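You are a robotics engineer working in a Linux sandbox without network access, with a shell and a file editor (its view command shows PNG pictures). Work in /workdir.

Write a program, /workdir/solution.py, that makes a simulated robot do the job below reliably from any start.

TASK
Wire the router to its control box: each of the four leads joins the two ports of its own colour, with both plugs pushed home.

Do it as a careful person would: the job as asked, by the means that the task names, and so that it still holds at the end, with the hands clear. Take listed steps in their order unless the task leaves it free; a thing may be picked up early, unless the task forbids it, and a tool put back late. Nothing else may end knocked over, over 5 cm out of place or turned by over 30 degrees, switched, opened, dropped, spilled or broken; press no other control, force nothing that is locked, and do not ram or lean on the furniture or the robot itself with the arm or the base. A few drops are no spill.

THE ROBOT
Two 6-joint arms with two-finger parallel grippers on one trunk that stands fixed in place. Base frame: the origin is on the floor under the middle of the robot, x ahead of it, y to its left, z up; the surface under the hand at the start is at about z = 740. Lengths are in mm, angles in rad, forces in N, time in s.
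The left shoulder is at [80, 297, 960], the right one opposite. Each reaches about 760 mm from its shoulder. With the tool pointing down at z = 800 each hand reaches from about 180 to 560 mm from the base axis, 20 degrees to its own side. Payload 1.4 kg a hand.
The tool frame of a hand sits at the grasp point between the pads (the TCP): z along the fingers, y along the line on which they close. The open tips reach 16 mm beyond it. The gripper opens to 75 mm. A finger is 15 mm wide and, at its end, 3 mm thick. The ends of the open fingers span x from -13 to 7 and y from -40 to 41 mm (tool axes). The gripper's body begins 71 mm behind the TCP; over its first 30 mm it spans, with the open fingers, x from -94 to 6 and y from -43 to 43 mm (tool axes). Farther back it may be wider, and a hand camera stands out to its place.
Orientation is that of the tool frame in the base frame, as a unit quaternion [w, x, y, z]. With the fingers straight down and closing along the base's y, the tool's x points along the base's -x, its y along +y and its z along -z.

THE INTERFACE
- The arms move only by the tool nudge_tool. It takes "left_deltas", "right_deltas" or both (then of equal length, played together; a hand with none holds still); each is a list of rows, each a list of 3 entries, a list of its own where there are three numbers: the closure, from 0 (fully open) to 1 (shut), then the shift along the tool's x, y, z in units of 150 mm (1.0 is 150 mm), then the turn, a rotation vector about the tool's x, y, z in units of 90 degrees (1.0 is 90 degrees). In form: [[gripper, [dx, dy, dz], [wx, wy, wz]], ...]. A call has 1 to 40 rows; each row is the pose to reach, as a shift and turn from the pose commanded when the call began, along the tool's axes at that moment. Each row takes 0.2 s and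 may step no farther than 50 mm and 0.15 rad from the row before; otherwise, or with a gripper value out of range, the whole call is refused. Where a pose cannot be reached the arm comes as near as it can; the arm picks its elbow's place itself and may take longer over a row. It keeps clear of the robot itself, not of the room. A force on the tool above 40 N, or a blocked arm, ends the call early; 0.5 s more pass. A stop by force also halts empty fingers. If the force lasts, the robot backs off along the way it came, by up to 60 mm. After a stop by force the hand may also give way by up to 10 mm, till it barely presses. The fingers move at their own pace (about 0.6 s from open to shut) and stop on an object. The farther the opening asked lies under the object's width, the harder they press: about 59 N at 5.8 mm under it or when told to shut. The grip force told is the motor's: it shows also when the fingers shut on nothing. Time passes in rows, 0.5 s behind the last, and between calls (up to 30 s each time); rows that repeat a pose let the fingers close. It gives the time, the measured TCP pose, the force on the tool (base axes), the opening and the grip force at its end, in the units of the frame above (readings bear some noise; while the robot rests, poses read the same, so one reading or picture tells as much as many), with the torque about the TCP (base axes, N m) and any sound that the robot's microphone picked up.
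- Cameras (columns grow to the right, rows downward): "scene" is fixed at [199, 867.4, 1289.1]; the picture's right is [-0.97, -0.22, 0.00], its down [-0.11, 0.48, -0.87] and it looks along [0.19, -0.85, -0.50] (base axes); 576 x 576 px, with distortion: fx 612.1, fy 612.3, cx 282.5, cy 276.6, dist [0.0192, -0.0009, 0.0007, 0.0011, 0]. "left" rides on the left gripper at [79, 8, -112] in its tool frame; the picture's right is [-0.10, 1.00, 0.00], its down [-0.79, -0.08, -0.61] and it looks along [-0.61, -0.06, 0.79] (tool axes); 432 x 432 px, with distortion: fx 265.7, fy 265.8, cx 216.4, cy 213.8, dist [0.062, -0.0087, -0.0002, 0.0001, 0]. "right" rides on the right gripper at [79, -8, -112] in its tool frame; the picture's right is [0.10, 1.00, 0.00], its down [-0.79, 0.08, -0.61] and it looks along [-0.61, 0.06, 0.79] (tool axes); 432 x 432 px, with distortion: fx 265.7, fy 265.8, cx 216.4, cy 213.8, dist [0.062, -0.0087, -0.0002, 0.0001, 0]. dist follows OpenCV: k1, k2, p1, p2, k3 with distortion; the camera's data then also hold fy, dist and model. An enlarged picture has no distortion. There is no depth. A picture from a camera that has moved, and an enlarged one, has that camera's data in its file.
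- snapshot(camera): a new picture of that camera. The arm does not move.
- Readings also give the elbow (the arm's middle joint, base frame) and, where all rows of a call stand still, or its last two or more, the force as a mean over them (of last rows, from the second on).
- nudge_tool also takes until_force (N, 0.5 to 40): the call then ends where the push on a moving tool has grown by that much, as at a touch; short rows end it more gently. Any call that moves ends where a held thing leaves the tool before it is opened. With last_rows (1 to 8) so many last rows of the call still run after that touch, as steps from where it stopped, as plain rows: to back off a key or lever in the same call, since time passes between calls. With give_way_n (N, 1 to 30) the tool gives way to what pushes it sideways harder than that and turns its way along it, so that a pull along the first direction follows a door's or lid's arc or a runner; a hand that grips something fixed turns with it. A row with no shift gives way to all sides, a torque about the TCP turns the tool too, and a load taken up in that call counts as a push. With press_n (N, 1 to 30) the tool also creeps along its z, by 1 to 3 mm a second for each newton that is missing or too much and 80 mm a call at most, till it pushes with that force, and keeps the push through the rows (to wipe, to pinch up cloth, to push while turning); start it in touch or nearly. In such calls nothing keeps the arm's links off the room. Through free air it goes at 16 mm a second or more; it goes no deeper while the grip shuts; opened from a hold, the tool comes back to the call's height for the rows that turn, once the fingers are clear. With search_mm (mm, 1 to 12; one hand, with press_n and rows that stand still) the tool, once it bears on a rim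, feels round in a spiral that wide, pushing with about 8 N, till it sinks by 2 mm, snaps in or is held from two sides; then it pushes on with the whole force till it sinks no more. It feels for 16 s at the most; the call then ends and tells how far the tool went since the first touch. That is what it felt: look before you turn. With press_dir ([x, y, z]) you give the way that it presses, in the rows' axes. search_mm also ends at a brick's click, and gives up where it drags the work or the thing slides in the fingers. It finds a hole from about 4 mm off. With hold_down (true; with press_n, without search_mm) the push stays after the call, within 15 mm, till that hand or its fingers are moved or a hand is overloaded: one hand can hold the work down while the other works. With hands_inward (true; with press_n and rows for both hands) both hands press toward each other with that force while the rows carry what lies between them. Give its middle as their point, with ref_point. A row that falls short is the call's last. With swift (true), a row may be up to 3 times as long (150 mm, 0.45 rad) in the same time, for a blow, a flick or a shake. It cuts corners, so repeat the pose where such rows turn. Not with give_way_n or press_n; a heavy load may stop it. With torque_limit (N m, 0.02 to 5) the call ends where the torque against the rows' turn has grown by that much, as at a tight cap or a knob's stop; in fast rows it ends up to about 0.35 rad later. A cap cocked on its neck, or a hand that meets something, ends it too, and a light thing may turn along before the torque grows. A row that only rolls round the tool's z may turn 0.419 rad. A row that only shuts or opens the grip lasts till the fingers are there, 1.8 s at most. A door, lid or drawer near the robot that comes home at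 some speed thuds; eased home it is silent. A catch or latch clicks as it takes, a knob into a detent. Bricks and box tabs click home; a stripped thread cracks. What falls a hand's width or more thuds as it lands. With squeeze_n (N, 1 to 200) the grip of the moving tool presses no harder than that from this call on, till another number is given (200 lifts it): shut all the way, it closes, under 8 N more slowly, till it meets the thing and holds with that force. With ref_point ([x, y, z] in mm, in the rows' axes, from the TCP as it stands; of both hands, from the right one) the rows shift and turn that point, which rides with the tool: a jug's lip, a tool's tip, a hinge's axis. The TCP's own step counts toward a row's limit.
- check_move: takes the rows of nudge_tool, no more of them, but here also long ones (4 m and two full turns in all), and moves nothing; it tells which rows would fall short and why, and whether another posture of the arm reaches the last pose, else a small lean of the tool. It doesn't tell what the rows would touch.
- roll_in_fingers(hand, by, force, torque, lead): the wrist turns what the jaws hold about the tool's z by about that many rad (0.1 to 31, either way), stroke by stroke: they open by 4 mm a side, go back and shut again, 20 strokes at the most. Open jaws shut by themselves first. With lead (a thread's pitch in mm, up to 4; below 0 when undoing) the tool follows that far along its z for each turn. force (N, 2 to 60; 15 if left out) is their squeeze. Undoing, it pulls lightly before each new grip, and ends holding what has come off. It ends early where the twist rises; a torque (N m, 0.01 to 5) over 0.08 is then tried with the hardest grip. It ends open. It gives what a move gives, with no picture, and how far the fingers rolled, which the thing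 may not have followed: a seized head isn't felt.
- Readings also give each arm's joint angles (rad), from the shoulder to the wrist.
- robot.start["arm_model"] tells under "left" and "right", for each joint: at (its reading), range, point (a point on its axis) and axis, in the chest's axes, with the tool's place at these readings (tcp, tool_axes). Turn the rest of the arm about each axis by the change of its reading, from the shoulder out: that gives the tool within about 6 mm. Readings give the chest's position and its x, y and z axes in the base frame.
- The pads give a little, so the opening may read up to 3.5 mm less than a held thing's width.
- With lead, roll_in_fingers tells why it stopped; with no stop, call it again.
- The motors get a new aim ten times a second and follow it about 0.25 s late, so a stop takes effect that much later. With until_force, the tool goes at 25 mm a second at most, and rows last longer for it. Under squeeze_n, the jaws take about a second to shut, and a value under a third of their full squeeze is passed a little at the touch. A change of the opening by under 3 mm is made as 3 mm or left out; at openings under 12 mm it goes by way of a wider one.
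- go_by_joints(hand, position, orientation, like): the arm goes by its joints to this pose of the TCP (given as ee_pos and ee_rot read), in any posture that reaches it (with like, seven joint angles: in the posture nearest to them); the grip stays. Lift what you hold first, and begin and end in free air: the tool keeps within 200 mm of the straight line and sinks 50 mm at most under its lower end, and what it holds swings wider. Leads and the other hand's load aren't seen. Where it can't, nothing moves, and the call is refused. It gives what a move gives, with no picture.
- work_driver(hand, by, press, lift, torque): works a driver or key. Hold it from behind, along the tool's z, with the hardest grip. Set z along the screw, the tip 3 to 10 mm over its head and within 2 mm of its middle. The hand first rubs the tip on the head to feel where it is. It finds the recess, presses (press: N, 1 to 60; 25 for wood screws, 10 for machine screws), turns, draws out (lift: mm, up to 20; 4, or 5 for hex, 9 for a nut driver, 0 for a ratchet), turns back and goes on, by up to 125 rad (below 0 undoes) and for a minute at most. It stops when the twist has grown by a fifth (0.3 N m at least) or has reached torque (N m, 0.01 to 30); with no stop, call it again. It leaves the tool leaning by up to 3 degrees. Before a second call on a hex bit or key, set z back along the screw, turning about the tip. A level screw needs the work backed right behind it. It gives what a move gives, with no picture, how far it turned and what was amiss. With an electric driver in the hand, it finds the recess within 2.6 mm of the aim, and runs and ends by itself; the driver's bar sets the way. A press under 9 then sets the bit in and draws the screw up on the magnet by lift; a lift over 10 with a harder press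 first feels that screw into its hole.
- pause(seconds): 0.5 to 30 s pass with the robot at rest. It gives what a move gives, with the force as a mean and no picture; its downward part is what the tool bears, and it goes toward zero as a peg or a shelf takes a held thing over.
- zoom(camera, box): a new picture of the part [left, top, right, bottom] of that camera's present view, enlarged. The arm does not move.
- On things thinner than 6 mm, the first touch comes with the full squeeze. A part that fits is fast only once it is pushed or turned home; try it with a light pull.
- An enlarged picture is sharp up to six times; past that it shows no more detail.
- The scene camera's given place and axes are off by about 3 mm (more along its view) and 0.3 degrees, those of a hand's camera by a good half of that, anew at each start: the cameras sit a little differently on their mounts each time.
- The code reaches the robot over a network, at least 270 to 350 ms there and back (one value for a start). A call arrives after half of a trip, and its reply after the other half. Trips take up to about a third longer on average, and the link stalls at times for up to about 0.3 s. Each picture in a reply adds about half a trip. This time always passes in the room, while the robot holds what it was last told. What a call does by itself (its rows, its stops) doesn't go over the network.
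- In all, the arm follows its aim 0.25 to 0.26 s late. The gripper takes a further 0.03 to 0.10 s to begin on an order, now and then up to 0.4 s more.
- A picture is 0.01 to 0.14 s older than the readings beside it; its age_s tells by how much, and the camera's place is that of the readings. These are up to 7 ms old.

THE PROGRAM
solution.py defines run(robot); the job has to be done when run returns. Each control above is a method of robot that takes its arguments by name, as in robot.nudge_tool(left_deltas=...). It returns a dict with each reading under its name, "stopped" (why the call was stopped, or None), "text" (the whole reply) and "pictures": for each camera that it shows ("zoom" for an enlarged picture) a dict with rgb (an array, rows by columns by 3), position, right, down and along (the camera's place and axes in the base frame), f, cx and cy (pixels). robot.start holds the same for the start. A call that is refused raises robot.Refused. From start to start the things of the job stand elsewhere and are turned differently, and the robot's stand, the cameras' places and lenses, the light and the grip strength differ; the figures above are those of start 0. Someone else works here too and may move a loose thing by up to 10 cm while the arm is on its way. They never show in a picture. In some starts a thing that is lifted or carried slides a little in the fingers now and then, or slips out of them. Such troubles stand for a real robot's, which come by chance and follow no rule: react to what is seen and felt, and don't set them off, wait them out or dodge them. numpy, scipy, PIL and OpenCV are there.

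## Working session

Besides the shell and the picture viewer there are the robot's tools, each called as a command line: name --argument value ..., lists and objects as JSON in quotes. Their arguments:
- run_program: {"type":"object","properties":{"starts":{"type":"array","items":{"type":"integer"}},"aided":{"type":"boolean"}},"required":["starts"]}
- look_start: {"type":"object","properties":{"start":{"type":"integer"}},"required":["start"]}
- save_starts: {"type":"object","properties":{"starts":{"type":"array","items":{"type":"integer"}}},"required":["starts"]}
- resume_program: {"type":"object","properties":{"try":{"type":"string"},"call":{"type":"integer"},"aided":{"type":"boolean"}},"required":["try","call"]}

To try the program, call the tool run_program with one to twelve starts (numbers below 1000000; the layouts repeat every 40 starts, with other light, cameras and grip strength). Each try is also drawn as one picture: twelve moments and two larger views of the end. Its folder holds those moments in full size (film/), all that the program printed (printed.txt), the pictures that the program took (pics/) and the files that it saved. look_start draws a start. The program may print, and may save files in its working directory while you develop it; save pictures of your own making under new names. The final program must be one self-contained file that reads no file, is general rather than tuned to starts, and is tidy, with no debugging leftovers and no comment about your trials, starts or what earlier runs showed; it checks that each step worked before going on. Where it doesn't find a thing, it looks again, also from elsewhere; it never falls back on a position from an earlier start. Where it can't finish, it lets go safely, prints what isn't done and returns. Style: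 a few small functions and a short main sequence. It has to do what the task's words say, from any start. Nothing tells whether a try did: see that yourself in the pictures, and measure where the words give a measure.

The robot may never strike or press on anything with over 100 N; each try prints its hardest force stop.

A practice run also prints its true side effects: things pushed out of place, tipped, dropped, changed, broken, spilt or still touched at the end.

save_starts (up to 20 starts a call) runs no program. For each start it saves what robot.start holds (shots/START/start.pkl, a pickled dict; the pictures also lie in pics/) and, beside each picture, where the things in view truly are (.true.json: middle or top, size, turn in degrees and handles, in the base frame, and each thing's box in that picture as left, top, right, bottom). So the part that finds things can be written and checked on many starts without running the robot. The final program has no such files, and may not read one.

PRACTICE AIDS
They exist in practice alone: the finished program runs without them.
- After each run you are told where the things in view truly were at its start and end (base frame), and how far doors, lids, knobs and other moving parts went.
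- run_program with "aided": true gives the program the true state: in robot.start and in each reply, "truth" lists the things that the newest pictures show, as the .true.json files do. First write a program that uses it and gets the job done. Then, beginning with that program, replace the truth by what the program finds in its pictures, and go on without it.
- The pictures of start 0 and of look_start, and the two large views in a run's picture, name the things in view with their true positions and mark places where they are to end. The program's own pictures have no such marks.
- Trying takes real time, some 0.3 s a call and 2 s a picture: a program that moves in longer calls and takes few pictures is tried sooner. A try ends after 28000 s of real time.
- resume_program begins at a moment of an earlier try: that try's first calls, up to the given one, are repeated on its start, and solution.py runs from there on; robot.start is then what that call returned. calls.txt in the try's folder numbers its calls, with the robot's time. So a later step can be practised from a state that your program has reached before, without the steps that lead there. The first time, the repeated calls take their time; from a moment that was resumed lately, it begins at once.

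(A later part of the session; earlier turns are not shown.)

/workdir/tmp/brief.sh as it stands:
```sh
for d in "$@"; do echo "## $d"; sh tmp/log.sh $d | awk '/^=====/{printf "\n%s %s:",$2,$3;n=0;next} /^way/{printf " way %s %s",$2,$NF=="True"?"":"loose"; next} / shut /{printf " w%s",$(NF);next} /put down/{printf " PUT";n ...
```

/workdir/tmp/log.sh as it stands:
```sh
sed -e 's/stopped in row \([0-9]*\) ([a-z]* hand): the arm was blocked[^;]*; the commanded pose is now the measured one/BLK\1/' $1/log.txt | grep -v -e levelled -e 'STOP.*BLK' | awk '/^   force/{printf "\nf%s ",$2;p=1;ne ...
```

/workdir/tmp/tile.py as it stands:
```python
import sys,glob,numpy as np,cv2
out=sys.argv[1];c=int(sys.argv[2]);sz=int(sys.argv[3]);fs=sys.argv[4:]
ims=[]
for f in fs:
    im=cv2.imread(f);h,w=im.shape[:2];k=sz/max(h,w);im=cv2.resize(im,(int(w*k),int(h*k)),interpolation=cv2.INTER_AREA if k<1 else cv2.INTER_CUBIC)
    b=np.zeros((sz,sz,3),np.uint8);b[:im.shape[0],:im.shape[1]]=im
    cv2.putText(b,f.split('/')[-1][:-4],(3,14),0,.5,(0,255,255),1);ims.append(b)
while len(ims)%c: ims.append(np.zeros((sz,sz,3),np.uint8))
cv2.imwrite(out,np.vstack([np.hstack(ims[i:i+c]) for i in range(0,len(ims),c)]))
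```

run_program --starts '[5,7,8,9,12,13,18,21,24,26,33,37]'

```text
start 5: the program ran to its end; ended at 1107 s after 643 calls; force stops 0; side effects: none; picture: runs/018_start5/film.png
truly, at the start (base frame, mm): yellow lead middle [330.0, 32.0, 746.0]; yellow plug middle [382.0, 286.0, 758.0], turned -16.0 degrees; yellow plug middle [314.0, -226.0, 748.0], turned -177.0 degrees; red lead middle [321.0, 104.0, 744.0]; red plug middle [299.0, 361.0, 748.0], turned 6.0 degrees; red plug middle [319.0, -152.0, 748.0], turned -178.0 degrees; green lead middle [375.0, 63.0, 743.0]; green plug middle [379.0, 325.0, 748.0], turned 0.0 degrees; green plug middle [372.0, -199.0, 748.0], turned 179.0 degrees; blue lead middle [424.0, 33.0, 743.0]; blue plug middle [424.0, 294.0, 748.0], turned 0.0 degrees; blue plug middle [427.0, -229.0, 748.0], turned -180.0 degrees; short divider middle [430.0, -279.0, 789.0], turned 0.0 degrees; short divider middle [430.0, -325.0, 789.0], turned 0.0 degrees; side slat middle [410.0, -380.0, 763.0], turned 0.0 degrees
truly, at the end (base frame, mm): yellow lead middle [415.0, 60.0, 775.0]; yellow plug middle [472.0, -138.0, 785.0], turned -94.0 degrees; yellow plug middle [472.0, 272.0, 785.0], turned -87.0 degrees; red lead middle [402.0, 52.0, 765.0]; red plug middle [473.0, 227.0, 785.0], turned -90.0 degrees; red plug middle [473.0, -1.0, 785.0], turned -89.0 degrees; green lead middle [353.0, 46.0, 759.0]; green plug middle [475.0, 181.0, 785.0], turned -90.0 degrees; green plug middle [475.0, -93.0, 785.0], turned -90.0 degrees; blue lead middle [412.0, 100.0, 779.0]; blue plug middle [474.0, 317.0, 785.0], turned -85.0 degrees; blue plug middle [474.0, -47.0, 785.0], turned -89.0 degrees; side slat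 middle [410.0, -456.0, 763.0], turned 0.0 degrees; side slat middle [410.0, -418.0, 763.0], turned 0.0 degrees; side slat middle [410.0, -380.0, 763.0], turned 0.0 degrees; short divider middle [430.0, -325.0, 789.0], turned 0.0 degrees
All eight plugs are home.

start 7: the program ran to its end; ended at 829 s after 469 calls; force stops 0; side effects: none; picture: runs/018_start7/film.png
truly, at the start (base frame, mm): yellow lead middle [302.0, 120.0, 743.0]; yellow plug middle [281.0, 379.0, 748.0], turned 5.0 degrees; yellow plug middle [323.0, -138.0, 748.0], turned -175.0 degrees; red lead middle [330.0, 205.0, 743.0]; red plug middle [308.0, 464.0, 748.0], turned 5.0 degrees; red plug middle [354.0, -54.0, 748.0], turned -175.0 degrees; green lead middle [398.0, 158.0, 743.0]; green plug middle [402.0, 420.0, 748.0], turned -1.0 degrees; green plug middle [396.0, -104.0, 748.0], turned 179.0 degrees; blue lead middle [452.0, 240.0, 743.0]; blue plug middle [461.0, 501.0, 748.0], turned -2.0 degrees; blue plug middle [445.0, -21.0, 748.0], turned 178.0 degrees; short divider middle [430.0, -225.0, 789.0], turned 0.0 degrees; side slat middle [410.0, -280.0, 763.0], turned 0.0 degrees; side slat middle [410.0, -318.0, 763.0], turned 0.0 degrees; side slat middle [410.0, -356.0, 763.0], turned 0.0 degrees
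truly, at the end (base frame, mm): yellow lead middle [393.0, 165.0, 775.0]; yellow plug middle [473.0, 372.0, 785.0], turned -89.0 degrees; yellow plug middle [473.0, -39.0, 785.0], turned -90.0 degrees; red lead middle [347.0, 214.0, 759.0]; red plug middle [473.0, 327.0, 785.0], turned -91.0 degrees; red plug middle [473.0, 99.0, 785.0], turned -90.0 degrees; green lead middle [354.0, 145.0, 758.0]; green plug middle [475.0, 281.0, 785.0], turned -90.0 degrees; green plug middle [475.0, 7.0, 785.0], turned -89.0 degrees; blue lead middle [379.0, 231.0, 757.0]; blue plug middle [474.0, 419.0, 785.0], turned -89.0 degrees; blue plug middle [474.0, 53.0, 784.0], turned -91.0 degrees; handle bar middle [312.0, -540.0, 749.0], turned -90.0 degrees; side slat middle [410.0, -356.0, 763.0], turned 0.0 degrees; side slat middle [410.0, -318.0, 763.0], turned 0.0 degrees; caddy floor middle [465.0, -540.0, 749.0], turned -90.0 degrees
All eight plugs are home.

start 8: the program ran to its end; ended at 855 s after 502 calls; force stops 0; side effects: none; picture: runs/018_start8/film.png
truly, at the start (base frame, mm): yellow lead middle [297.0, 42.0, 743.0]; yellow plug middle [304.0, 302.0, 748.0], turned -1.0 degrees; yellow plug middle [291.0, -218.0, 748.0], turned 179.0 degrees; red lead middle [336.0, 43.0, 743.0]; red plug middle [337.0, 303.0, 748.0], turned 0.0 degrees; red plug middle [336.0, -217.0, 748.0], turned 180.0 degrees; green lead middle [400.0, 32.0, 743.0]; green plug middle [388.0, 294.0, 748.0], turned 3.0 degrees; green plug middle [415.0, -229.0, 748.0], turned -177.0 degrees; blue lead middle [454.0, 65.0, 743.0]; blue plug middle [460.0, 326.0, 748.0], turned -1.0 degrees; blue plug middle [451.0, -197.0, 748.0], turned 179.0 degrees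; short divider middle [430.0, -329.0, 789.0], turned 0.0 degrees; short divider middle [430.0, -375.0, 789.0], turned 0.0 degrees; side slat middle [410.0, -430.0, 763.0], turned 0.0 degrees; end panel middle [600.0, -400.0, 885.0], turned 180.0 degrees
truly, at the end (base frame, mm): yellow lead middle [392.0, 15.0, 774.0]; yellow plug middle [473.0, 222.0, 785.0], turned -88.0 degrees; yellow plug middle [473.0, -189.0, 785.0], turned -90.0 degrees; red lead middle [347.0, 66.0, 759.0]; red plug middle [473.0, 177.0, 784.0], turned -90.0 degrees; red plug middle [473.0, -51.0, 785.0], turned -90.0 degrees; green lead middle [355.0, -4.0, 758.0]; green plug middle [475.0, 131.0, 785.0], turned -90.0 degrees; green plug middle [475.0, -143.0, 785.0], turned -90.0 degrees; blue lead middle [379.0, 82.0, 758.0]; blue plug middle [474.0, 268.0, 785.0], turned -89.0 degrees; blue plug middle [474.0, -97.0, 785.0], turned -89.0 degrees; side slat middle [410.0, -468.0, 763.0], turned 0.0 degrees; short divider middle [430.0, -375.0, 789.0], turned 0.0 degrees; side slat middle [410.0, -430.0, 763.0], turned 0.0 degrees; side slat middle [410.0, -506.0, 763.0], turned 0.0 degrees
All eight plugs are home.

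start 9: the program ran to its end; ended at 726 s after 431 calls; force stops 0; side effects: none; picture: runs/018_start9/film.png
truly, at the start (base frame, mm): yellow lead middle [353.0, 89.0, 743.0]; yellow plug middle [355.0, 349.0, 748.0], turned 0.0 degrees; yellow plug middle [351.0, -170.0, 748.0], turned 180.0 degrees; red lead middle [396.0, 95.0, 744.0]; red plug middle [397.0, 354.0, 748.0], turned -2.0 degrees; red plug middle [397.0, -163.0, 748.0], turned -176.0 degrees; green lead middle [404.0, -9.0, 744.0]; green plug middle [436.0, 248.0, 748.0], turned -9.0 degrees; green plug middle [358.0, -265.0, 748.0], turned 162.0 degrees; blue lead middle [497.0, 43.0, 743.0]; blue plug middle [483.0, 304.0, 748.0], turned 3.0 degrees; blue plug middle [513.0, -218.0, 748.0], turned -177.0 degrees; short divider middle [480.0, -329.0, 789.0], turned 0.0 degrees; short divider middle [480.0, -375.0, 789.0], turned 0.0 degrees; side slat middle [460.0, -430.0, 763.0], turned 0.0 degrees; side slat middle [460.0, -468.0, 763.0], turned 0.0 degrees
truly, at the end (base frame, mm): yellow lead middle [439.0, 18.0, 782.0]; yellow plug middle [523.0, 222.0, 785.0], turned -88.0 degrees; yellow plug middle [523.0, -189.0, 785.0], turned -91.0 degrees; red lead middle [424.0, 80.0, 789.0]; red plug middle [523.0, 177.0, 785.0], turned -86.0 degrees; red plug middle [523.0, -51.0, 785.0], turned -99.0 degrees; green lead middle [427.0, 14.0, 766.0]; green plug middle [525.0, 131.0, 785.0], turned -90.0 degrees; green plug middle [525.0, -143.0, 785.0], turned -79.0 degrees; blue lead middle [430.0, 84.0, 756.0]; blue plug middle [524.0, 268.0, 784.0], turned -89.0 degrees; blue plug middle [524.0, -97.0, 785.0], turned -90.0 degrees; side slat middle [460.0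, -468.0, 763.0], turned 0.0 degrees; side slat middle [460.0, -506.0, 763.0], turned 0.0 degrees; side slat middle [460.0, -430.0, 763.0], turned 0.0 degrees; short divider middle [480.0, -375.0, 789.0], turned 0.0 degrees
All eight plugs are home.

start 12: the program ran to its end; ended at 848 s after 522 calls; force stops 2, the hardest at 40 N; side effects: none; picture: runs/018_start12/film.png
truly, at the start (base frame, mm): yellow lead middle [297.0, 108.0, 743.0]; yellow plug middle [311.0, 367.0, 748.0], turned -3.0 degrees; yellow plug middle [282.0, -151.0, 748.0], turned 177.0 degrees; red lead middle [352.0, 141.0, 744.0]; red plug middle [351.0, 401.0, 748.0], turned 0.0 degrees; red plug middle [377.0, -114.0, 748.0], turned -162.0 degrees; green lead middle [366.0, 70.0, 743.0]; green plug middle [394.0, 330.0, 748.0], turned -6.0 degrees; green plug middle [344.0, -190.0, 748.0], turned -178.0 degrees; blue lead middle [446.0, 64.0, 743.0]; blue plug middle [433.0, 325.0, 748.0], turned 3.0 degrees; blue plug middle [460.0, -197.0, 748.0], turned -177.0 degrees; side slat middle [410.0, -418.0, 763.0], turned 0.0 degrees; side slat middle [410.0, -456.0, 763.0], turned 0.0 degrees; side slat middle [410.0, -380.0, 763.0], turned 0.0 degrees; short divider middle [430.0, -325.0, 789.0], turned 0.0 degrees
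truly, at the end (base frame, mm): yellow lead middle [388.0, 68.0, 770.0]; yellow plug middle [473.0, 272.0, 785.0], turned -88.0 degrees; yellow plug middle [473.0, -138.0, 785.0], turned -92.0 degrees; red lead middle [368.0, 105.0, 766.0]; red plug middle [473.0, 227.0, 785.0], turned 30.0 degrees; red plug middle [473.0, -1.0, 785.0], turned -91.0 degrees; green lead middle [366.0, 27.0, 757.0]; green plug middle [475.0, 181.0, 785.0], turned -90.0 degrees; green plug middle [475.0, -93.0, 785.0], turned -90.0 degrees; blue lead middle [379.0, 133.0, 757.0]; blue plug middle [474.0, 318.0, 784.0], turned -89.0 degrees; blue plug middle [474.0, -47.0, 785.0], turned -90.0 degrees; side slat middle [410.0, -456.0, 763.0], turned 0.0 degrees; side slat middle [410.0, -418.0, 763.0], turned 0.0 degrees; side slat middle [410.0, -380.0, 763.0], turned 0.0 degrees; short divider middle [430.0, -325.0, 789.0], turned 0.0 degrees
All eight plugs are home.

start 13: the program ran to its end; ended at 790 s after 477 calls; force stops 0; side effects: none; picture: runs/018_start13/film.png
truly, at the start (base frame, mm): yellow lead middle [314.0, 28.0, 744.0]; yellow plug middle [290.0, 279.0, 749.0], turned 25.0 degrees; yellow plug middle [298.0, -231.0, 748.0], turned 177.0 degrees; red lead middle [337.0, 142.0, 745.0]; red plug middle [322.0, 399.0, 748.0], turned 9.0 degrees; red plug middle [336.0, -115.0, 748.0], turned -179.0 degrees; green lead middle [384.0, 62.0, 743.0]; green plug middle [381.0, 324.0, 748.0], turned 1.0 degrees; green plug middle [387.0, -200.0, 748.0], turned -179.0 degrees; blue lead middle [424.0, 117.0, 743.0]; blue plug middle [421.0, 378.0, 748.0], turned 1.0 degrees; blue plug middle [430.0, -145.0, 748.0], turned -179.0 degrees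; short divider middle [430.0, -279.0, 789.0], turned 0.0 degrees; short divider middle [430.0, -325.0, 789.0], turned 0.0 degrees; side slat middle [410.0, -380.0, 763.0], turned 0.0 degrees
truly, at the end (base frame, mm): yellow lead middle [386.0, 66.0, 772.0]; yellow plug middle [473.0, 272.0, 785.0], turned -88.0 degrees; yellow plug middle [473.0, -139.0, 785.0], turned -91.0 degrees; red lead middle [363.0, 120.0, 764.0]; red plug middle [473.0, 227.0, 785.0], turned -90.0 degrees; red plug middle [473.0, -1.0, 784.0], turned -19.0 degrees; green lead middle [373.0, 19.0, 765.0]; green plug middle [475.0, 181.0, 785.0], turned -90.0 degrees; green plug middle [475.0, -93.0, 785.0], turned -90.0 degrees; blue lead middle [381.0, 130.0, 756.0]; blue plug middle [474.0, 319.0, 784.0], turned -89.0 degrees; blue plug middle [474.0, -47.0, 785.0], turned -90.0 degrees; side slat middle [410.0, -456.0, 763.0], turned 0.0 degrees; side slat middle [410.0, -418.0, 763.0], turned 0.0 degrees; side slat middle [410.0, -380.0, 763.0], turned 0.0 degrees; short divider middle [430.0, -325.0, 789.0], turned 0.0 degrees
All eight plugs are home.

start 18: the program ran to its end; ended at 900 s after 506 calls; force stops 0; side effects: none; picture: runs/018_start18/film.png
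truly, at the start (base frame, mm): yellow lead middle [280.0, 88.0, 743.0]; yellow plug middle [281.0, 348.0, 748.0], turned 0.0 degrees; yellow plug middle [280.0, -172.0, 748.0], turned 180.0 degrees; red lead middle [350.0, 178.0, 743.0]; red plug middle [346.0, 438.0, 748.0], turned 1.0 degrees; red plug middle [354.0, -81.0, 748.0], turned -179.0 degrees; green lead middle [397.0, 199.0, 743.0]; green plug middle [388.0, 461.0, 748.0], turned 2.0 degrees; green plug middle [407.0, -62.0, 748.0], turned -178.0 degrees; blue lead middle [461.0, 244.0, 743.0]; blue plug middle [468.0, 505.0, 748.0], turned -1.0 degrees; blue plug middle [457.0, -17.0, 748.0], turned 179.0 degrees; short divider middle [430.0, -179.0, 789.0], turned 0.0 degrees; short divider middle [430.0, -225.0, 789.0], turned 0.0 degrees; side slat middle [410.0, -280.0, 763.0], turned 0.0 degrees; side slat middle [410.0, -318.0, 763.0], turned 0.0 degrees
truly, at the end (base frame, mm): yellow lead middle [393.0, 165.0, 775.0]; yellow plug middle [473.0, 373.0, 785.0], turned -89.0 degrees; yellow plug middle [473.0, -39.0, 785.0], turned -90.0 degrees; red lead middle [347.0, 210.0, 759.0]; red plug middle [473.0, 327.0, 784.0], turned -90.0 degrees; red plug middle [473.0, 99.0, 785.0], turned -90.0 degrees; green lead middle [356.0, 151.0, 759.0]; green plug middle [475.0, 281.0, 785.0], turned -90.0 degrees; green plug middle [475.0, 7.0, 785.0], turned -90.0 degrees; blue lead middle [378.0, 234.0, 758.0]; blue plug middle [474.0, 419.0, 785.0], turned -89.0 degrees; blue plug middle [474.0, 53.0, 785.0], turned -91.0 degrees; handle bar middle [312.0, -540.0, 749.0], turned -90.0 degrees; side slat middle [410.0, -356.0, 763.0], turned 0.0 degrees; side slat middle [410.0, -318.0, 763.0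], turned 0.0 degrees; caddy floor middle [465.0, -540.0, 749.0], turned -90.0 degrees
All eight plugs are home.

start 21: the program ran to its end; ended at 871 s after 528 calls; force stops 0; side effects: none; picture: runs/018_start21/film.png
truly, at the start (base frame, mm): yellow lead middle [296.0, 39.0, 743.0]; yellow plug middle [284.0, 296.0, 748.0], turned 2.0 degrees; yellow plug middle [318.0, -219.0, 748.0], turned -176.0 degrees; red lead middle [318.0, 133.0, 744.0]; red plug middle [307.0, 391.0, 748.0], turned 1.0 degrees; red plug middle [319.0, -123.0, 748.0], turned -176.0 degrees; green lead middle [435.0, 35.0, 745.0]; green plug middle [401.0, 292.0, 748.0], turned 5.0 degrees; green plug middle [451.0, -223.0, 748.0], turned -176.0 degrees; blue lead middle [418.0, 111.0, 743.0]; blue plug middle [426.0, 371.0, 748.0], turned -3.0 degrees; blue plug middle [424.0, -147.0, 748.0], turned -170.0 degrees; short divider middle [430.0, -279.0, 789.0], turned 0.0 degrees; short divider middle [430.0, -325.0, 789.0], turned 0.0 degrees; side slat middle [410.0, -380.0, 763.0], turned 0.0 degrees
truly, at the end (base frame, mm): yellow lead middle [393.0, 65.0, 775.0]; yellow plug middle [473.0, 273.0, 785.0], turned -89.0 degrees; yellow plug middle [473.0, -139.0, 785.0], turned -90.0 degrees; red lead middle [347.0, 111.0, 759.0]; red plug middle [473.0, 227.0, 785.0], turned -90.0 degrees; red plug middle [472.0, -1.0, 784.0], turned -89.0 degrees; green lead middle [368.0, 34.0, 756.0]; green plug middle [474.0, 181.0, 785.0], turned -90.0 degrees; green plug middle [475.0, -93.0, 785.0], turned -90.0 degrees; blue lead middle [387.0, 118.0, 765.0]; blue plug middle [474.0, 319.0, 784.0], turned -90.0 degrees; blue plug middle [474.0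, -47.0, 785.0], turned -90.0 degrees; side slat middle [410.0, -456.0, 763.0], turned 0.0 degrees; side slat middle [410.0, -418.0, 763.0], turned 0.0 degrees; side slat middle [410.0, -380.0, 763.0], turned 0.0 degrees; short divider middle [430.0, -325.0, 789.0], turned 0.0 degrees
All eight plugs are home.

start 24: the program ran to its end; ended at 733 s after 454 calls; force stops 0; side effects: none; picture: runs/018_start24/film.png
truly, at the start (base frame, mm): yellow lead middle [306.0, 38.0, 743.0]; yellow plug middle [319.0, 298.0, 748.0], turned -13.0 degrees; yellow plug middle [302.0, -221.0, 748.0], turned 178.0 degrees; red lead middle [338.0, 113.0, 743.0]; red plug middle [333.0, 373.0, 748.0], turned 1.0 degrees; red plug middle [342.0, -147.0, 748.0], turned -179.0 degrees; green lead middle [382.0, 87.0, 743.0]; green plug middle [389.0, 349.0, 748.0], turned -1.0 degrees; green plug middle [376.0, -175.0, 748.0], turned 179.0 degrees; blue lead middle [451.0, 79.0, 743.0]; blue plug middle [443.0, 340.0, 748.0], turned 2.0 degrees; blue plug middle [463.0, -182.0, 748.0], turned -178.0 degrees; side slat middle [410.0, -418.0, 763.0], turned 0.0 degrees; side slat middle [410.0, -456.0, 763.0], turned 0.0 degrees; side slat middle [410.0, -380.0, 763.0], turned 0.0 degrees; short divider middle [430.0, -325.0, 789.0], turned 0.0 degrees
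truly, at the end (base frame, mm): yellow lead middle [393.0, 66.0, 775.0]; yellow plug middle [473.0, 273.0, 784.0], turned -89.0 degrees; yellow plug middle [473.0, -139.0, 785.0], turned -90.0 degrees; red lead middle [347.0, 112.0, 759.0]; red plug middle [473.0, 227.0, 785.0], turned -90.0 degrees; red plug middle [473.0, -1.0, 785.0], turned -90.0 degrees; green lead middle [355.0, 45.0, 758.0]; green plug middle [475.0, 181.0, 785.0], turned -90.0 degrees; green plug middle [475.0, -93.0, 785.0], turned -90.0 degrees; blue lead middle [379.0, 133.0, 758.0]; blue plug middle [474.0, 319.0, 785.0], turned -90.0 degrees; blue plug middle [474.0, -47.0, 785.0], turned -89.0 degrees; side slat middle [410.0, -456.0, 763.0], turned 0.0 degrees; side slat middle [410.0, -418.0, 763.0], turned 0.0 degrees; side slat middle [410.0, -380.0, 763.0], turned 0.0 degrees; short divider middle [430.0, -325.0, 789.0], turned 0.0 degrees
All eight plugs are home.

start 26: the program ran to its end; ended at 787 s after 473 calls; force stops 0; side effects: none; picture: runs/018_start26/film.png
truly, at the start (base frame, mm): yellow lead middle [305.0, 128.0, 743.0]; yellow plug middle [304.0, 388.0, 748.0], turned 0.0 degrees; yellow plug middle [306.0, -132.0, 748.0], turned -180.0 degrees; red lead middle [332.0, 45.0, 743.0]; red plug middle [332.0, 304.0, 748.0], turned 0.0 degrees; red plug middle [333.0, -215.0, 748.0], turned -180.0 degrees; green lead middle [373.0, 103.0, 743.0]; green plug middle [366.0, 364.0, 748.0], turned 2.0 degrees; green plug middle [382.0, -159.0, 748.0], turned -178.0 degrees; blue lead middle [467.0, 144.0, 743.0]; blue plug middle [487.0, 405.0, 748.0], turned -4.0 degrees; blue plug middle [449.0, -117.0, 748.0], turned 176.0 degrees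; short divider middle [430.0, -279.0, 789.0], turned 0.0 degrees; short divider middle [430.0, -325.0, 789.0], turned 0.0 degrees; side slat middle [410.0, -380.0, 763.0], turned 0.0 degrees
truly, at the end (base frame, mm): yellow lead middle [389.0, 65.0, 767.0]; yellow plug middle [473.0, 272.0, 785.0], turned -88.0 degrees; yellow plug middle [472.0, -138.0, 785.0], turned -93.0 degrees; red lead middle [347.0, 114.0, 760.0]; red plug middle [473.0, 227.0, 785.0], turned -90.0 degrees; red plug middle [473.0, -1.0, 785.0], turned -90.0 degrees; green lead middle [376.0, 15.0, 762.0]; green plug middle [475.0, 181.0, 785.0], turned -90.0 degrees; green plug middle [475.0, -93.0, 785.0], turned -90.0 degrees; blue lead middle [380.0, 135.0, 757.0]; blue plug middle [474.0, 319.0, 784.0], turned -89.0 degrees; blue plug middle [474.0, -47.0, 785.0], turned -90.0 degrees; side slat middle [410.0, -456.0, 763.0], turned 0.0 degrees; side slat middle [410.0, -418.0, 763.0], turned 0.0 degrees; side slat middle [410.0, -380.0, 763.0], turned 0.0 degrees; handle bar middle [312.0, -640.0, 749.0], turned -90.0 degrees
All eight plugs are home.

start 33: the program ran to its end; ended at 840 s after 475 calls; force stops 0; side effects: none; picture: runs/018_start33/film.png
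truly, at the start (base frame, mm): yellow lead middle [301.0, 148.0, 743.0]; yellow plug middle [295.0, 408.0, 748.0], turned -1.0 degrees; yellow plug middle [309.0, -112.0, 748.0], turned -179.0 degrees; red lead middle [323.0, 224.0, 743.0]; red plug middle [309.0, 483.0, 748.0], turned 3.0 degrees; red plug middle [335.0, -36.0, 748.0], turned -177.0 degrees; green lead middle [425.0, 212.0, 743.0]; green plug middle [471.0, 470.0, 748.0], turned -10.0 degrees; green plug middle [381.0, -46.0, 748.0], turned 170.0 degrees; blue lead middle [458.0, 129.0, 743.0]; blue plug middle [442.0, 389.0, 748.0], turned 6.0 degrees; blue plug middle [464.0, -131.0, 748.0], turned -176.0 degrees; short divider middle [430.0, -179.0, 789.0], turned 0.0 degrees; short divider middle [430.0, -225.0, 789.0], turned 0.0 degrees; side slat middle [410.0, -280.0, 763.0], turned 0.0 degrees; side slat middle [410.0, -318.0, 763.0], turned 0.0 degrees
truly, at the end (base frame, mm): yellow lead middle [392.0, 165.0, 774.0]; yellow plug middle [473.0, 372.0, 785.0], turned -88.0 degrees; yellow plug middle [473.0, -39.0, 785.0], turned -90.0 degrees; red lead middle [347.0, 212.0, 758.0]; red plug middle [473.0, 327.0, 785.0], turned -90.0 degrees; red plug middle [473.0, 99.0, 785.0], turned -90.0 degrees; green lead middle [376.0, 166.0, 760.0]; green plug middle [475.0, 281.0, 785.0], turned -90.0 degrees; green plug middle [475.0, 7.0, 785.0], turned -89.0 degrees; blue lead middle [377.0, 240.0, 756.0]; blue plug middle [474.0, 419.0, 785.0], turned -90.0 degrees; blue plug middle [474.0, 54.0, 785.0], turned -92.0 degrees; handle bar middle [312.0, -540.0, 749.0], turned -90.0 degrees; side slat middle [410.0, -356.0, 763.0], turned 0.0 degrees; side slat middle [410.0, -318.0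, 763.0], turned 0.0 degrees; caddy floor middle [465.0, -540.0, 749.0], turned -90.0 degrees
All eight plugs are home.

start 37: the program ran to its end; ended at 718 s after 446 calls; force stops 0; side effects: none; picture: runs/018_start37/film.png
truly, at the start (base frame, mm): yellow lead middle [288.0, -81.0, 743.0]; yellow plug middle [272.0, 174.0, 748.0], turned -5.0 degrees; yellow plug middle [326.0, -335.0, 748.0], turned -175.0 degrees; red lead middle [291.0, 21.0, 744.0]; red plug middle [279.0, 280.0, 748.0], turned 5.0 degrees; red plug middle [332.0, -233.0, 748.0], turned -161.0 degrees; green lead middle [393.0, 60.0, 743.0]; green plug middle [385.0, 322.0, 748.0], turned 2.0 degrees; green plug middle [402.0, -202.0, 748.0], turned -178.0 degrees; blue lead middle [449.0, -4.0, 743.0]; blue plug middle [433.0, 256.0, 748.0], turned 4.0 degrees; blue plug middle [468.0, -265.0, 748.0], turned -176.0 degrees; short divider middle [430.0, -329.0, 789.0], turned 0.0 degrees; short divider middle [430.0, -375.0, 789.0], turned 0.0 degrees; side slat middle [410.0, -430.0, 763.0], turned 0.0 degrees; end panel middle [600.0, -400.0, 885.0], turned 180.0 degrees
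truly, at the end (base frame, mm): yellow lead middle [392.0, 16.0, 775.0]; yellow plug middle [473.0, 222.0, 785.0], turned -89.0 degrees; yellow plug middle [473.0, -189.0, 785.0], turned -90.0 degrees; red lead middle [347.0, 65.0, 760.0]; red plug middle [473.0, 177.0, 785.0], turned -90.0 degrees; red plug middle [473.0, -51.0, 785.0], turned -89.0 degrees; green lead middle [352.0, -3.0, 758.0]; green plug middle [475.0, 131.0, 785.0], turned -90.0 degrees; green plug middle [475.0, -143.0, 785.0], turned 48.0 degrees; blue lead middle [379.0, 85.0, 758.0]; blue plug middle [474.0, 269.0, 785.0], turned -90.0 degrees; blue plug middle [474.0, -97.0, 785.0], turned -90.0 degrees; side slat middle [410.0, -468.0, 763.0], turned 0.0 degrees; short divider middle [430.0, -375.0, 789.0], turned 0.0 degrees; side slat middle [410.0, -430.0, 763.0], turned 0.0 degrees; side slat middle [410.0, -506.0, 763.0], turned 0.0 degrees
All eight plugs are home.
```

```bash
cd /workdir; sh tmp/brief.sh runs/018_start* | grep -v -E '^$|way [0-9]+  w1[4-7].[0-9] f19( f25)?s?$|^All' ; grep -h "force" runs/018_start12/log.txt | grep -v "^   force" | cut -c1-220
```

```text
## runs/018_start12
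blue left: way 1  w17.0 f19 f25 f30 f34 STOP f19 f25 f30 f34 STOP f19 f25 f30s
red right: way 1  !the plug is not where it was seen!
## runs/018_start13
blue left: way 1  w16.8 f19 f25 f30s
## runs/018_start18
blue left: way 18 loose w17.0 PUT
blue right: way 18 loose w17.0 PUT
## runs/018_start21
green left: way 8  w15.0 PUT
green right: !the plug is not where it was seen!
blue left: f19
## runs/018_start24
## runs/018_start26
blue left: way 27 loose w16.7 PUT
## runs/018_start33
green left: way 41 loose w16.3 PUT
## runs/018_start37
## runs/018_start5
green left: way 17 loose !the plug is not where it was seen!
green left: way 17 loose !the plug is not where it was seen!
green left: way 17 loose !the plug is not where it was seen!
green left: way 17 loose !the plug is not where it was seen!
green left: way 17 loose !the plug is not where it was seen!
red right: way 1  w15.4 PUT !the plug is not clearly seen in the fingers!
yellow right: way 17  w14.9 PUT
## runs/018_start7
blue left: way 18 loose w17.0 PUT
## runs/018_start8
blue left: way 34 loose w16.9 PUT
red right: !the plug is not where it was seen!
red right: !the plug is not where it was seen!
## runs/018_start9
109s l STOP F [ 0. -0. -2.] w 16.8 stopped in row 7 (left hand): the force on the tool passed its limit at 40 N (the readings are from after the stop); the commanded pose is now the measured one 
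161s l STOP F [-2. -0.  1.] w 16.8 stopped in row 6 (left hand): the force on the tool passed its limit at 40 N (the readings are from after the stop); the commanded pose is now the measured one 
```

```bash
cd /workdir && sh tmp/log.sh runs/018_start12 | grep -A50 "== blue left" | grep -A40 "^f8" | head -40| cut -c1-110; sh tmp/log.sh runs/018_start12 | grep -B7 "not where"| cut -c1-110;  sh tmp/log.sh runs/018_start8 | grep -B5 "not where"| cut -c1-110
```

```text
f8 [32] 134s l tip (2.0 -0.1 1.6 | 0.5 -1.1 0.7) 0.47 F [ 1.  0. -1.] w 16.8 BLK7 
f10 [33] 138s l tip (2.0 -0.1 1.6 | 0.5 -1.1 0.6) 0.48 F [-10.   0.  -2.] w 16.8  
f19 [34] 141s l tip (1.6 0.0 1.0 | 0.6 -1.0 0.6) 0.47 F [  8.   2. -11.] w 16.8 BLK8 
f25 [35] 146s l tip (3.0 0.3 -0.0 | 0.8 -1.2 0.5) 0.47 F [ 1.  1. -2.] w 16.8 BLK16 
f30 [36] 151s l tip (7.7 0.2 0.1 | 0.3 -2.1 0.1) 0.49 F [  9.   1. -10.] w 16.8 BLK17 
f34 [37] 156s l tip (8.1 0.2 0.2 | 0.3 -2.3 0.2) 0.48 F [  8.   0. -10.] w 16.8 BLK17 
161s l STOP F [-2. -0.  1.] w 16.8 stopped in row 6 (left hand): the force on the tool passed its limit at 40 
162s l SYNC moved [ 3.6  0.1  0.6  0.1 -0.7 -0.1] [-1.  -6.4  3.5 15.6 -1.1  1.2] F [ 1.  1. -2.] w 16.8  
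[38] 164s l tip (-16.7 -0.4 5.5 | -0.1 -1.1 0.0) 0.44 F [ 0.  0. -4.] w 16.8  
[39] 166s l tip (-9.9 0.1 0.4 | 0.1 -0.3 -0.4) 0.42 F [-5. -1.  1.] w 16.8  
[40] [41] held 0.7 (-1.8 2.0 -2.0 | -0.4 7.9 0.8)
168s l tip (-6.1 0.0 -0.7 | -0.0 0.8 -0.2) 0.43 F [-6.  1.  2.] w 16.8  
[42] 172s l tip (-3.5 -0.1 0.8 | -0.2 0.7 0.0) 0.46 F [-6.  2.  1.] w 16.8  
[43] 174s l tip (1.9 0.1 0.2 | -0.2 0.6 0.0) 0.48 F [-5.  0.  0.] w 16.8  
[44] 176s l tip (2.0 0.0 0.1 | -0.3 0.7 -0.0) 0.48 F [-6.  0.  1.] w 16.8  
f10 [45] 180s l tip (4.6 0.1 -0.1 | -0.2 0.4 0.0) 0.49 F [-13.   0.  -0.] w 16.8  
[136] green 0.37 -0.4; blue 0.45 -0.1; panel red 0.92 (483.3 -60.3 785.0 | -0.0 0.2 1.6)
[137] plug red 1.0 (358.7 -131.7 749.9 | -6.7 -0.0 -77.5)
costs {'left': 11, 'right': 16}
[138] plug red 0.94 (359.6 -144.1 755.1 | -8.6 0.5 -79.3)
way 1 (0.0 0.0 0.3 | 0.0 0.0 0.0) 31 True
[139] plug red 0.81 (363.6 -143.0 755.2 | -11.1 -1.0 -78.6)
[140] plug red 0.5 (369.6 -186.4 734.3 | -5.2 -0.2 -78.6)
red plug, right box: the plug is not where it was seen
[99] green 0.65 0.7; blue 0.62 -0.1; panel red 0.95 (488.1 -121.6 785.0 | -0.0 -0.2 -0.8)
[100] plug red 1.0 (333.6 -229.6 746.9 | -0.3 -0.0 -91.6)
[101] plug red 0.3 (361.3 -369.0 752.2 | 0.0 0.9 130.4)
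costs {'left': 11, 'right': 16}
[102] plug red 0.14 (323.6 -232.9 748.2 | 1.1 0.7 -89.2)
red plug, right box: the plug is not where it was seen
--
[103] green 0.63 0.7; blue 0.58 -0.1; panel red 0.95 (488.1 -122.5 785.0 | 0.0 -0.2 -1.0)
[104] plug red 0.99 (333.5 -230.1 746.8 | -0.3 0.2 -91.6)
[105] plug red 0.35 (365.4 -375.0 744.4 | 0.1 0.8 130.7)
costs {'left': 11, 'right': 16}
[106] plug red 0.15 (323.3 -233.6 748.5 | 0.7 0.7 -89.3)
red plug, right box: the plug is not where it was seen
```

```bash
cd /workdir && sh tmp/log.sh runs/018_start21 | grep -B5 -e "not where" -e "put down"| cut -c1-110; sh tmp/log.sh runs/018_start21 | grep -B4 -A9 "== blue left" | tail -14| cut -c1-130; sh tmp/log.sh runs/018_start5 | grep -B7 -e "not where" | head -9| cut -c1-110; sh tmp/log.sh runs/018_start5 | grep -B5 -e "put down"| cut -c1-110
```

```text
[52] plug green 0.78 (450.4 -238.8 743.3 | -4.2 3.7 -72.5)
249s r down 17 [-0.   0.4 -0.9  1.2  0.3  0.5] F [0. 0. 3.] w 26.0  
250s r down 9 [ 0.9  0.7  0.1  0.2 -0.1  0.1] F [-0.  0.  2.] w 26.0  
252s r down 0 [ 1.   0.4 -0.5 -0.7 -0.5 -0.2] F [0. 2. 2.] w 26.0  
254s r shut F [-2.  1.  2.] w 15.0  
263s r put down (409.7 -224.9 748.0 | 0.0 0.0 -70.9) F [-1. -1.  2.] w 14.8  
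--
379s r SYNC moved [ 1.  -0.6  3.6  0.1 -0.1 -0.1] [ -1.6   0.4 -20.6  18.5  -6.9   1. ] F [-2. -4. -4.] w 74.6
[76] blue 0.75 -0.1; panel red 0.98 (493.7 -56.6 785.0 | -0.0 0.8 4.8)
[77] plug green 1.0 (437.8 -239.8 747.9 | -0.2 0.1 -77.8)
costs {'left': 44, 'right': 1}
[78] plug green 1.0 (404.3 -252.8 743.9 | -5.8 0.2 -79.5)
green plug, right box: the plug is not where it was seen
f19 [168] 771s r tip (10.9 0.1 -0.1 | 0.5 -1.1 -0.1) 0.41 F [-1. -0.  0.] w 14.8 BLK8 snap
783s r SYNC moved [ 2.9 -2.8  2.4 -0.1  0.1 -0. ] [  2.2  17.6 -21.1  16.8  14.7 -10.5] F [-5.  4. -4.] w 27.9  
[169] yellow 0.74 0.4; red 0.64 0.2; green 0.64 1.7; blue 0.29 7.1; panel blue 0.9 (491.5 251.1 785.0 | -0.0 -0.1 0.5)
[170] yellow 0.66 0.3; red 0.75 0.6; green 0.75 0.5; blue 0.77 -0.0; panel red 0.9 (493.3 -56.1 785.0 | -0.0 0.8 4.8)
===== blue left 7
[171] yellow 0.72 0.5; red 0.65 0.4; green 0.69 1.5; blue 0.24 7.1; panel blue 0.89 (491.6 250.2 785.0 | 0.0 -0.3 0.5)
[172] yellow 0.75 0.5; red 0.43 0.5; green 0.71 1.6; blue 0.90 7.4; panel blue 0.67 (491.3 254.1 785.0 | 0.0 -0.2 0.5)
[173] [174] [175] [176] [177] [178] held 0.54 (-0.1 1.7 -0.6 | -0.6 -2.2 0.2)
f10 [179] 837s l tip (7.3 -0.1 0.2 | -0.9 -1.7 -0.4) 0.44 F [-19.  -2.   0.] w 16.8  
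f19 [180] 841s l tip (12.6 -0.1 0.4 | -1.0 -1.7 -0.7) 0.45 F [-0.  0. -1.] w 16.7 BLK8 
852s l SYNC moved [ 0.1 -0.2  3.3 -0.  -0.2  0.1] [  4.4  12.8 -20.3  19.9   6.5   5.5] F [-3.  3. -4.] w 27.7  
[181] yellow 0.71 0.4; red 0.64 0.4; green 0.66 1.7; blue 0.69 1.6; panel blue 0.89 (491.9 250.8 785.0 | -0.0 -0.3 0.5)
865s r SYNC moved [ 2.2  1.   4.5  0.5 -0.6 -0.2] [ -0.4  10.  -18.3  16.3  -5.1   5.4] F [-2. -4. -5.] w 75.0  
[182] yellow 0.66 0.2; red 0.75 0.6; green 0.71 0.4; blue 0.78 0.0; panel red 0.9 (492.9 -56.3 785.0 | -0.0 1.0 4.8)
[46] blue 0.52 0.2; panel blue 0.97 (493.2 258.0 785.0 | -0.0 0.6 1.6)
[47] plug green 0.84 (382.5 345.2 747.2 | 1.4 -1.2 91.3)
costs {'left': 1, 'right': 'x'}
[48] plug green 0.35 (374.6 347.1 748.0 | 1.4 -2.2 91.0)
way 17 (0.0 0.0 2.9 | -11.0 0.0 0.0) 33 False
[49] plug green 0.37 (378.2 345.3 746.9 | 1.8 -1.8 91.1)
[50] plug green 0.34 (378.3 344.7 747.1 | 2.0 -1.4 91.1)
green plug, left box: the plug is not where it was seen
--
557s l down 17 [ 0.1  1.  -1.3 -1.2  0.5 -0.5] F [ 1. -1.  3.] w 31.3  
559s l down 9 [ 0.4  0.3 -0.5 -1.3  0.3 -0.6] F [ 1. -0.  3.] w 31.3  
560s l down 0 [ 3.2  1.5  3.  -0.8 -0.5 -0.7] F [-1.  1.  2.] w 31.3  
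566s l shut F [-2.  2.  1.] w 15.4  
[114] held 0.18 (-1.9 0.1 2.2 | -0.1 -5.3 -0.3)
576s l put down (345.2 -170.7 748.0 | 0.0 0.0 -90.5) F [-0. -2.  2.] w 15.4  
--
[179] plug yellow 0.63 (386.5 290.3 755.3 | 2.5 -5.5 40.1)
856s l down 17 [-0.3 -0.7  0.   1.2 -0.2  0.1] F [-5.  3.  1.] w 23.5  
858s l down 9 [ 0.9 -2.9  0.7 -0.6 -0.7 -0. ] F [-4.  3.  1.] w 23.5  
859s l down 0 [-0.4  1.2 -0.9 -0.2 -0.2 -0.2] F [-5.  4.  3.] w 23.5  
861s l shut F [-3.  2.  2.] w 14.9  
874s l put down (415.5 145.5 748.0 | 0.0 0.0 40.2) F [0. 0. 5.] w 14.9  
```

```bash
cd /workdir && for d in runs/017* runs/018*; do echo -n "$d:$(grep -c -E 'tip.*(snap|click)' $d/log.txt) "; done; echo; grep -h -o -E "(snap|click|thud|crack)[a-z ,]*$" runs/01[78]*/log.txt | sort | uniq -c; sh tmp/log.sh runs/018_start21 | grep -E "^=====|^f[123]|snap|panel blue" | cut -c1-130 | head -48
```

```text
runs/017_start1:7 runs/017_start10:8 runs/017_start3:7 runs/017_start4:7 runs/018_start12:7 runs/018_start13:7 runs/018_start18:7 runs/018_start21:8 runs/018_start24:7 runs/018_start26:8 runs/018_start33:6 runs/018_start37:8 runs/018_start5:7 runs/018_start7:8 runs/018_start8:8 runs/018_start9:7 
    205 snap
[1] panel blue 1.0 (489.6 247.1 785.0 | -0.0 -0.3 0.5)
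[3] panel blue 1.0 (491.7 249.9 785.0 | 0.0 -0.5 0.5)
===== blue left 7
[4] panel blue 1.0 (492.4 251.3 785.0 | 0.0 -0.6 0.7)
f10 [20] 95s l tip (7.2 0.4 -0.1 | -0.5 -0.6 -0.5) 0.45 F [-14.  -1.  -2.] w 16.9  
f19 [21] 98s l tip (9.3 0.5 -0.1 | -0.5 -0.7 -0.4) 0.46 F [-0. -0. -0.] w 16.9 BLK8 
f25 [22] 103s l tip (13.1 0.4 0.1 | -0.5 -1.6 -0.5) 0.48 F [ 3.  0. -3.] w 16.9 BLK17 snap
===== blue right 7
f10 [41] 179s r tip (7.7 0.3 -0.1 | 0.7 0.0 -0.2) 0.58 F [-12.  -4.   0.] w 17.1  
f19 [42] 182s r tip (9.3 0.4 -0.0 | 0.6 -0.3 -0.0) 0.58 F [-20.  -6.   1.] w 17.1  
f25 [43] 186s r tip (13.4 0.3 0.1 | 0.7 -1.0 0.0) 0.58 F [-1.  1.  1.] w 17.1 BLK6 snap
===== green left 7
[44] blue 0.59 0.6; panel blue 0.97 (491.5 251.2 785.0 | -0.0 -0.6 0.7)
[45] blue 0.64 0.7; panel blue 0.72 (491.1 254.9 785.0 | 0.0 -0.5 0.7)
[47] blue 0.67 0.6; panel blue 0.82 (490.7 247.7 785.0 | 0.0 -0.7 0.6)
===== green left 7
[53] blue 0.61 0.7; panel blue 0.97 (491.3 249.4 785.0 | -0.0 -0.6 0.4)
[55] blue 0.61 0.3; panel blue 0.73 (491.7 254.7 785.0 | -0.0 -0.5 0.7)
[57] blue 0.67 0.6; panel blue 0.82 (490.9 248.4 785.0 | -0.0 -0.6 0.8)
f10 [73] 354s l tip (8.6 0.3 0.1 | -0.3 -1.7 -0.2) 0.43 F [-16.   3.  -2.] w 15.0  
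f19 [74] 358s l tip (10.6 0.4 0.0 | -0.1 -1.4 -0.3) 0.43 F [-0. -0. -1.] w 15.0 BLK7 
f25 [75] 363s l tip (13.4 0.4 0.2 | -0.5 -2.1 0.3) 0.42 F [ 3. -2. -4.] w 15.0 BLK16 snap
===== green right 7
===== green right 7
f10 [97] 459s r tip (7.9 0.2 0.1 | -0.0 -0.8 0.1) 0.57 F [-14.  -5.   1.] w 14.8  
f19 [98] 462s r tip (10.0 0.3 0.1 | -0.0 -1.1 -0.0) 0.56 F [-25.  -7.   1.] w 14.8  
f25 [99] 465s r tip (13.8 0.2 0.3 | 0.1 -1.7 -0.3) 0.58 F [-33.  -8.  -1.] w 14.8  snap
===== red left 7
[100] green 0.63 1.6; blue 0.85 5.8; panel blue 0.95 (491.2 250.7 785.0 | 0.0 -0.5 0.7)
f10 [114] 537s l tip (4.0 0.3 -0.0 | -0.2 -0.3 0.3) 0.61 F [-14.  -1.   0.] w 14.8  
f19 [115] 540s l tip (6.6 0.3 -0.1 | -0.3 -0.7 0.3) 0.61 F [ 0. -0.  0.] w 14.8 BLK8 
f25 [116] 545s l tip (10.7 0.3 0.1 | -0.3 -1.7 0.3) 0.64 F [ 3. -2. -3.] w 14.8 BLK17 snap
===== red right 7
f10 [131] 612s r tip (4.8 -0.2 -0.1 | 0.5 -1.1 0.4) 0.45 F [-16.  -6.   0.] w 15.1  
f19 [132] 615s r tip (10.4 -0.2 0.1 | 0.9 -1.5 -0.1) 0.46 F [-26.  -7.  -0.] w 15.0  snap
===== yellow left 7
[133] red 0.64 0.1; green 0.67 1.7; blue 0.19 6.5; panel blue 0.92 (491.5 250.8 785.0 | 0.0 -0.4 0.4)
f10 [147] 684s l tip (4.4 0.1 -0.0 | 0.3 -0.6 0.2) 0.58 F [-17.  -0.  -0.] w 14.8  
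f19 [148] 688s l tip (5.7 0.1 -0.0 | 0.3 -0.7 0.1) 0.57 F [-1. -0. -1.] w 14.8 BLK8 
f25 [149] 693s l tip (10.0 0.1 0.2 | 0.1 -1.6 0.2) 0.59 F [ 2.  0. -4.] w 14.8 BLK17 snap
===== yellow right 7
f10 [167] 768s r tip (5.0 0.0 -0.1 | 0.1 -0.4 0.3) 0.38 F [-14.  -2.  -0.] w 14.8  
f19 [168] 771s r tip (10.9 0.1 -0.1 | 0.5 -1.1 -0.1) 0.41 F [-1. -0.  0.] w 14.8 BLK8 snap
[169] yellow 0.74 0.4; red 0.64 0.2; green 0.64 1.7; blue 0.29 7.1; panel blue 0.9 (491.5 251.1 785.0 | -0.0 -0.1 0.5)
===== blue left 7
[171] yellow 0.72 0.5; red 0.65 0.4; green 0.69 1.5; blue 0.24 7.1; panel blue 0.89 (491.6 250.2 785.0 | 0.0 -0.3 0.5)
[172] yellow 0.75 0.5; red 0.43 0.5; green 0.71 1.6; blue 0.90 7.4; panel blue 0.67 (491.3 254.1 785.0 | 0.0 -0.2 0.5)
f10 [179] 837s l tip (7.3 -0.1 0.2 | -0.9 -1.7 -0.4) 0.44 F [-19.  -2.   0.] w 16.8  
```

```bash
cd /workdir && for d in runs/017* runs/018*; do echo -n "${d#runs/} "; grep "; panel" $d/log.txt | tail -2 | sed 's/panel.*//; s/\[[0-9]*\] //; s/ellow//; s/reen//; s/lue//; s/ed / /' | tr '\n' '|'; echo " snaps $(grep -c snap $d/log.txt)"; done; python3 tmp/tile.py tmp/t.png 4 300 runs/018_start21/d{169,181}.jpg runs/018_start12/d{140,033}.jpg runs/018_start8/d102.jpg runs/018_start5/d{048,050,114}.jpg
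```

```text
017_start1 y 0.77 -0.0; r 0.76 0.2; g 0.50 0.3; b 0.66 0.7; |y 0.61 -0.2; r 0.76 0.4; g 0.79 0.5; b 0.71 -0.1; | snaps 12
017_start10 y 0.60 -0.3; r 0.57 -0.1; g 0.51 0.4; b 0.64 0.7; |y 0.47 -0.2; r 0.68 0.1; g 0.75 0.2; b 0.62 -0.1; | snaps 14
017_start3 y 0.74 0.3; r 0.72 0.4; g 0.57 0.5; b 0.57 0.5; |y 0.49 -0.0; r 0.76 -0.1; g 0.54 0.6; b 0.61 0.1; | snaps 10
017_start4 y 0.65 -0.2; r 0.59 0.1; g 0.42 -0.1; b 0.58 0.8; |y 0.52 0.9; r 0.60 0.0; g 0.71 0.6; b 0.63 0.8; | snaps 13
018_start12 y 0.60 -0.2; r 0.58 0.1; g 0.36 -0.5; b 0.50 0.5; |y 0.53 -0.1; r 0.56 -0.4; g 0.52 0.1; b 0.45 -0.2; | snaps 13
018_start13 y 0.67 -0.6; r 0.69 -0.4; g 0.46 -0.0; b 0.67 0.4; |y 0.56 -0.2; r 0.79 0.4; g 0.59 0.3; b 0.66 -0.4; | snaps 13
018_start18 y 0.92 0.4; r 0.89 0.7; g 0.73 0.5; b 0.73 0.4; |y 0.76 0.0; r 0.95 0.2; g 0.69 0.3; b 0.79 0.1; | snaps 11
018_start21 y 0.71 0.4; r 0.64 0.4; g 0.66 1.7; b 0.69 1.6; |y 0.66 0.2; r 0.75 0.6; g 0.71 0.4; b 0.78 0.0; | snaps 14
018_start24 y 0.65 0.7; r 0.62 -0.4; g 0.46 0.4; b 0.58 0.2; |y 0.50 -0.0; r 0.58 0.0; g 0.53 0.1; b 0.58 -0.0; | snaps 13
018_start26 y 0.66 -0.2; r 0.68 0.2; g 0.57 0.3; b 0.74 0.4; |y 0.56 0.3; r 0.70 -0.0; g 0.59 0.3; b 0.50 -0.4; | snaps 14
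018_start33 y 0.75 0.2; r 0.70 0.2; g 0.60 0.2; b 0.63 0.0; |y 0.54 -0.1; r 0.74 -0.1; g 0.52 0.3; b 0.56 -0.5; | snaps 11
018_start37 y 0.78 -0.3; r 0.76 0.0; g 0.59 0.5; b 0.63 0.4; |y 0.56 0.3; r 0.72 0.1; g 0.69 0.5; b 0.53 -0.1; | snaps 15
018_start5 y 0.59 -0.3; r 0.60 -0.1; g 0.46 0.3; b 0.62 0.3; |y 0.57 -0.1; r 0.61 -0.4; g 0.81 0.6; b 0.72 -0.2; | snaps 13
018_start7 y 0.85 0.4; r 0.70 0.4; g 0.66 0.7; b 0.71 0.3; |y 0.64 -0.0; r 0.66 0.3; g 0.53 0.2; b 0.69 0.9; | snaps 13
018_start8 y 0.67 0.0; r 0.68 0.6; g 0.47 0.5; b 0.65 0.1; |y 0.58 0.1; r 0.90 0.5; g 0.66 0.8; b 0.63 0.3; | snaps 15
018_start9 y 0.71 -0.3; r 0.65 -0.4; g 0.41 0.2; b 0.62 1.4; |y 0.50 0.8; r 0.57 -0.3; g 0.58 -0.1; b 0.51 0.3; | snaps 11
```

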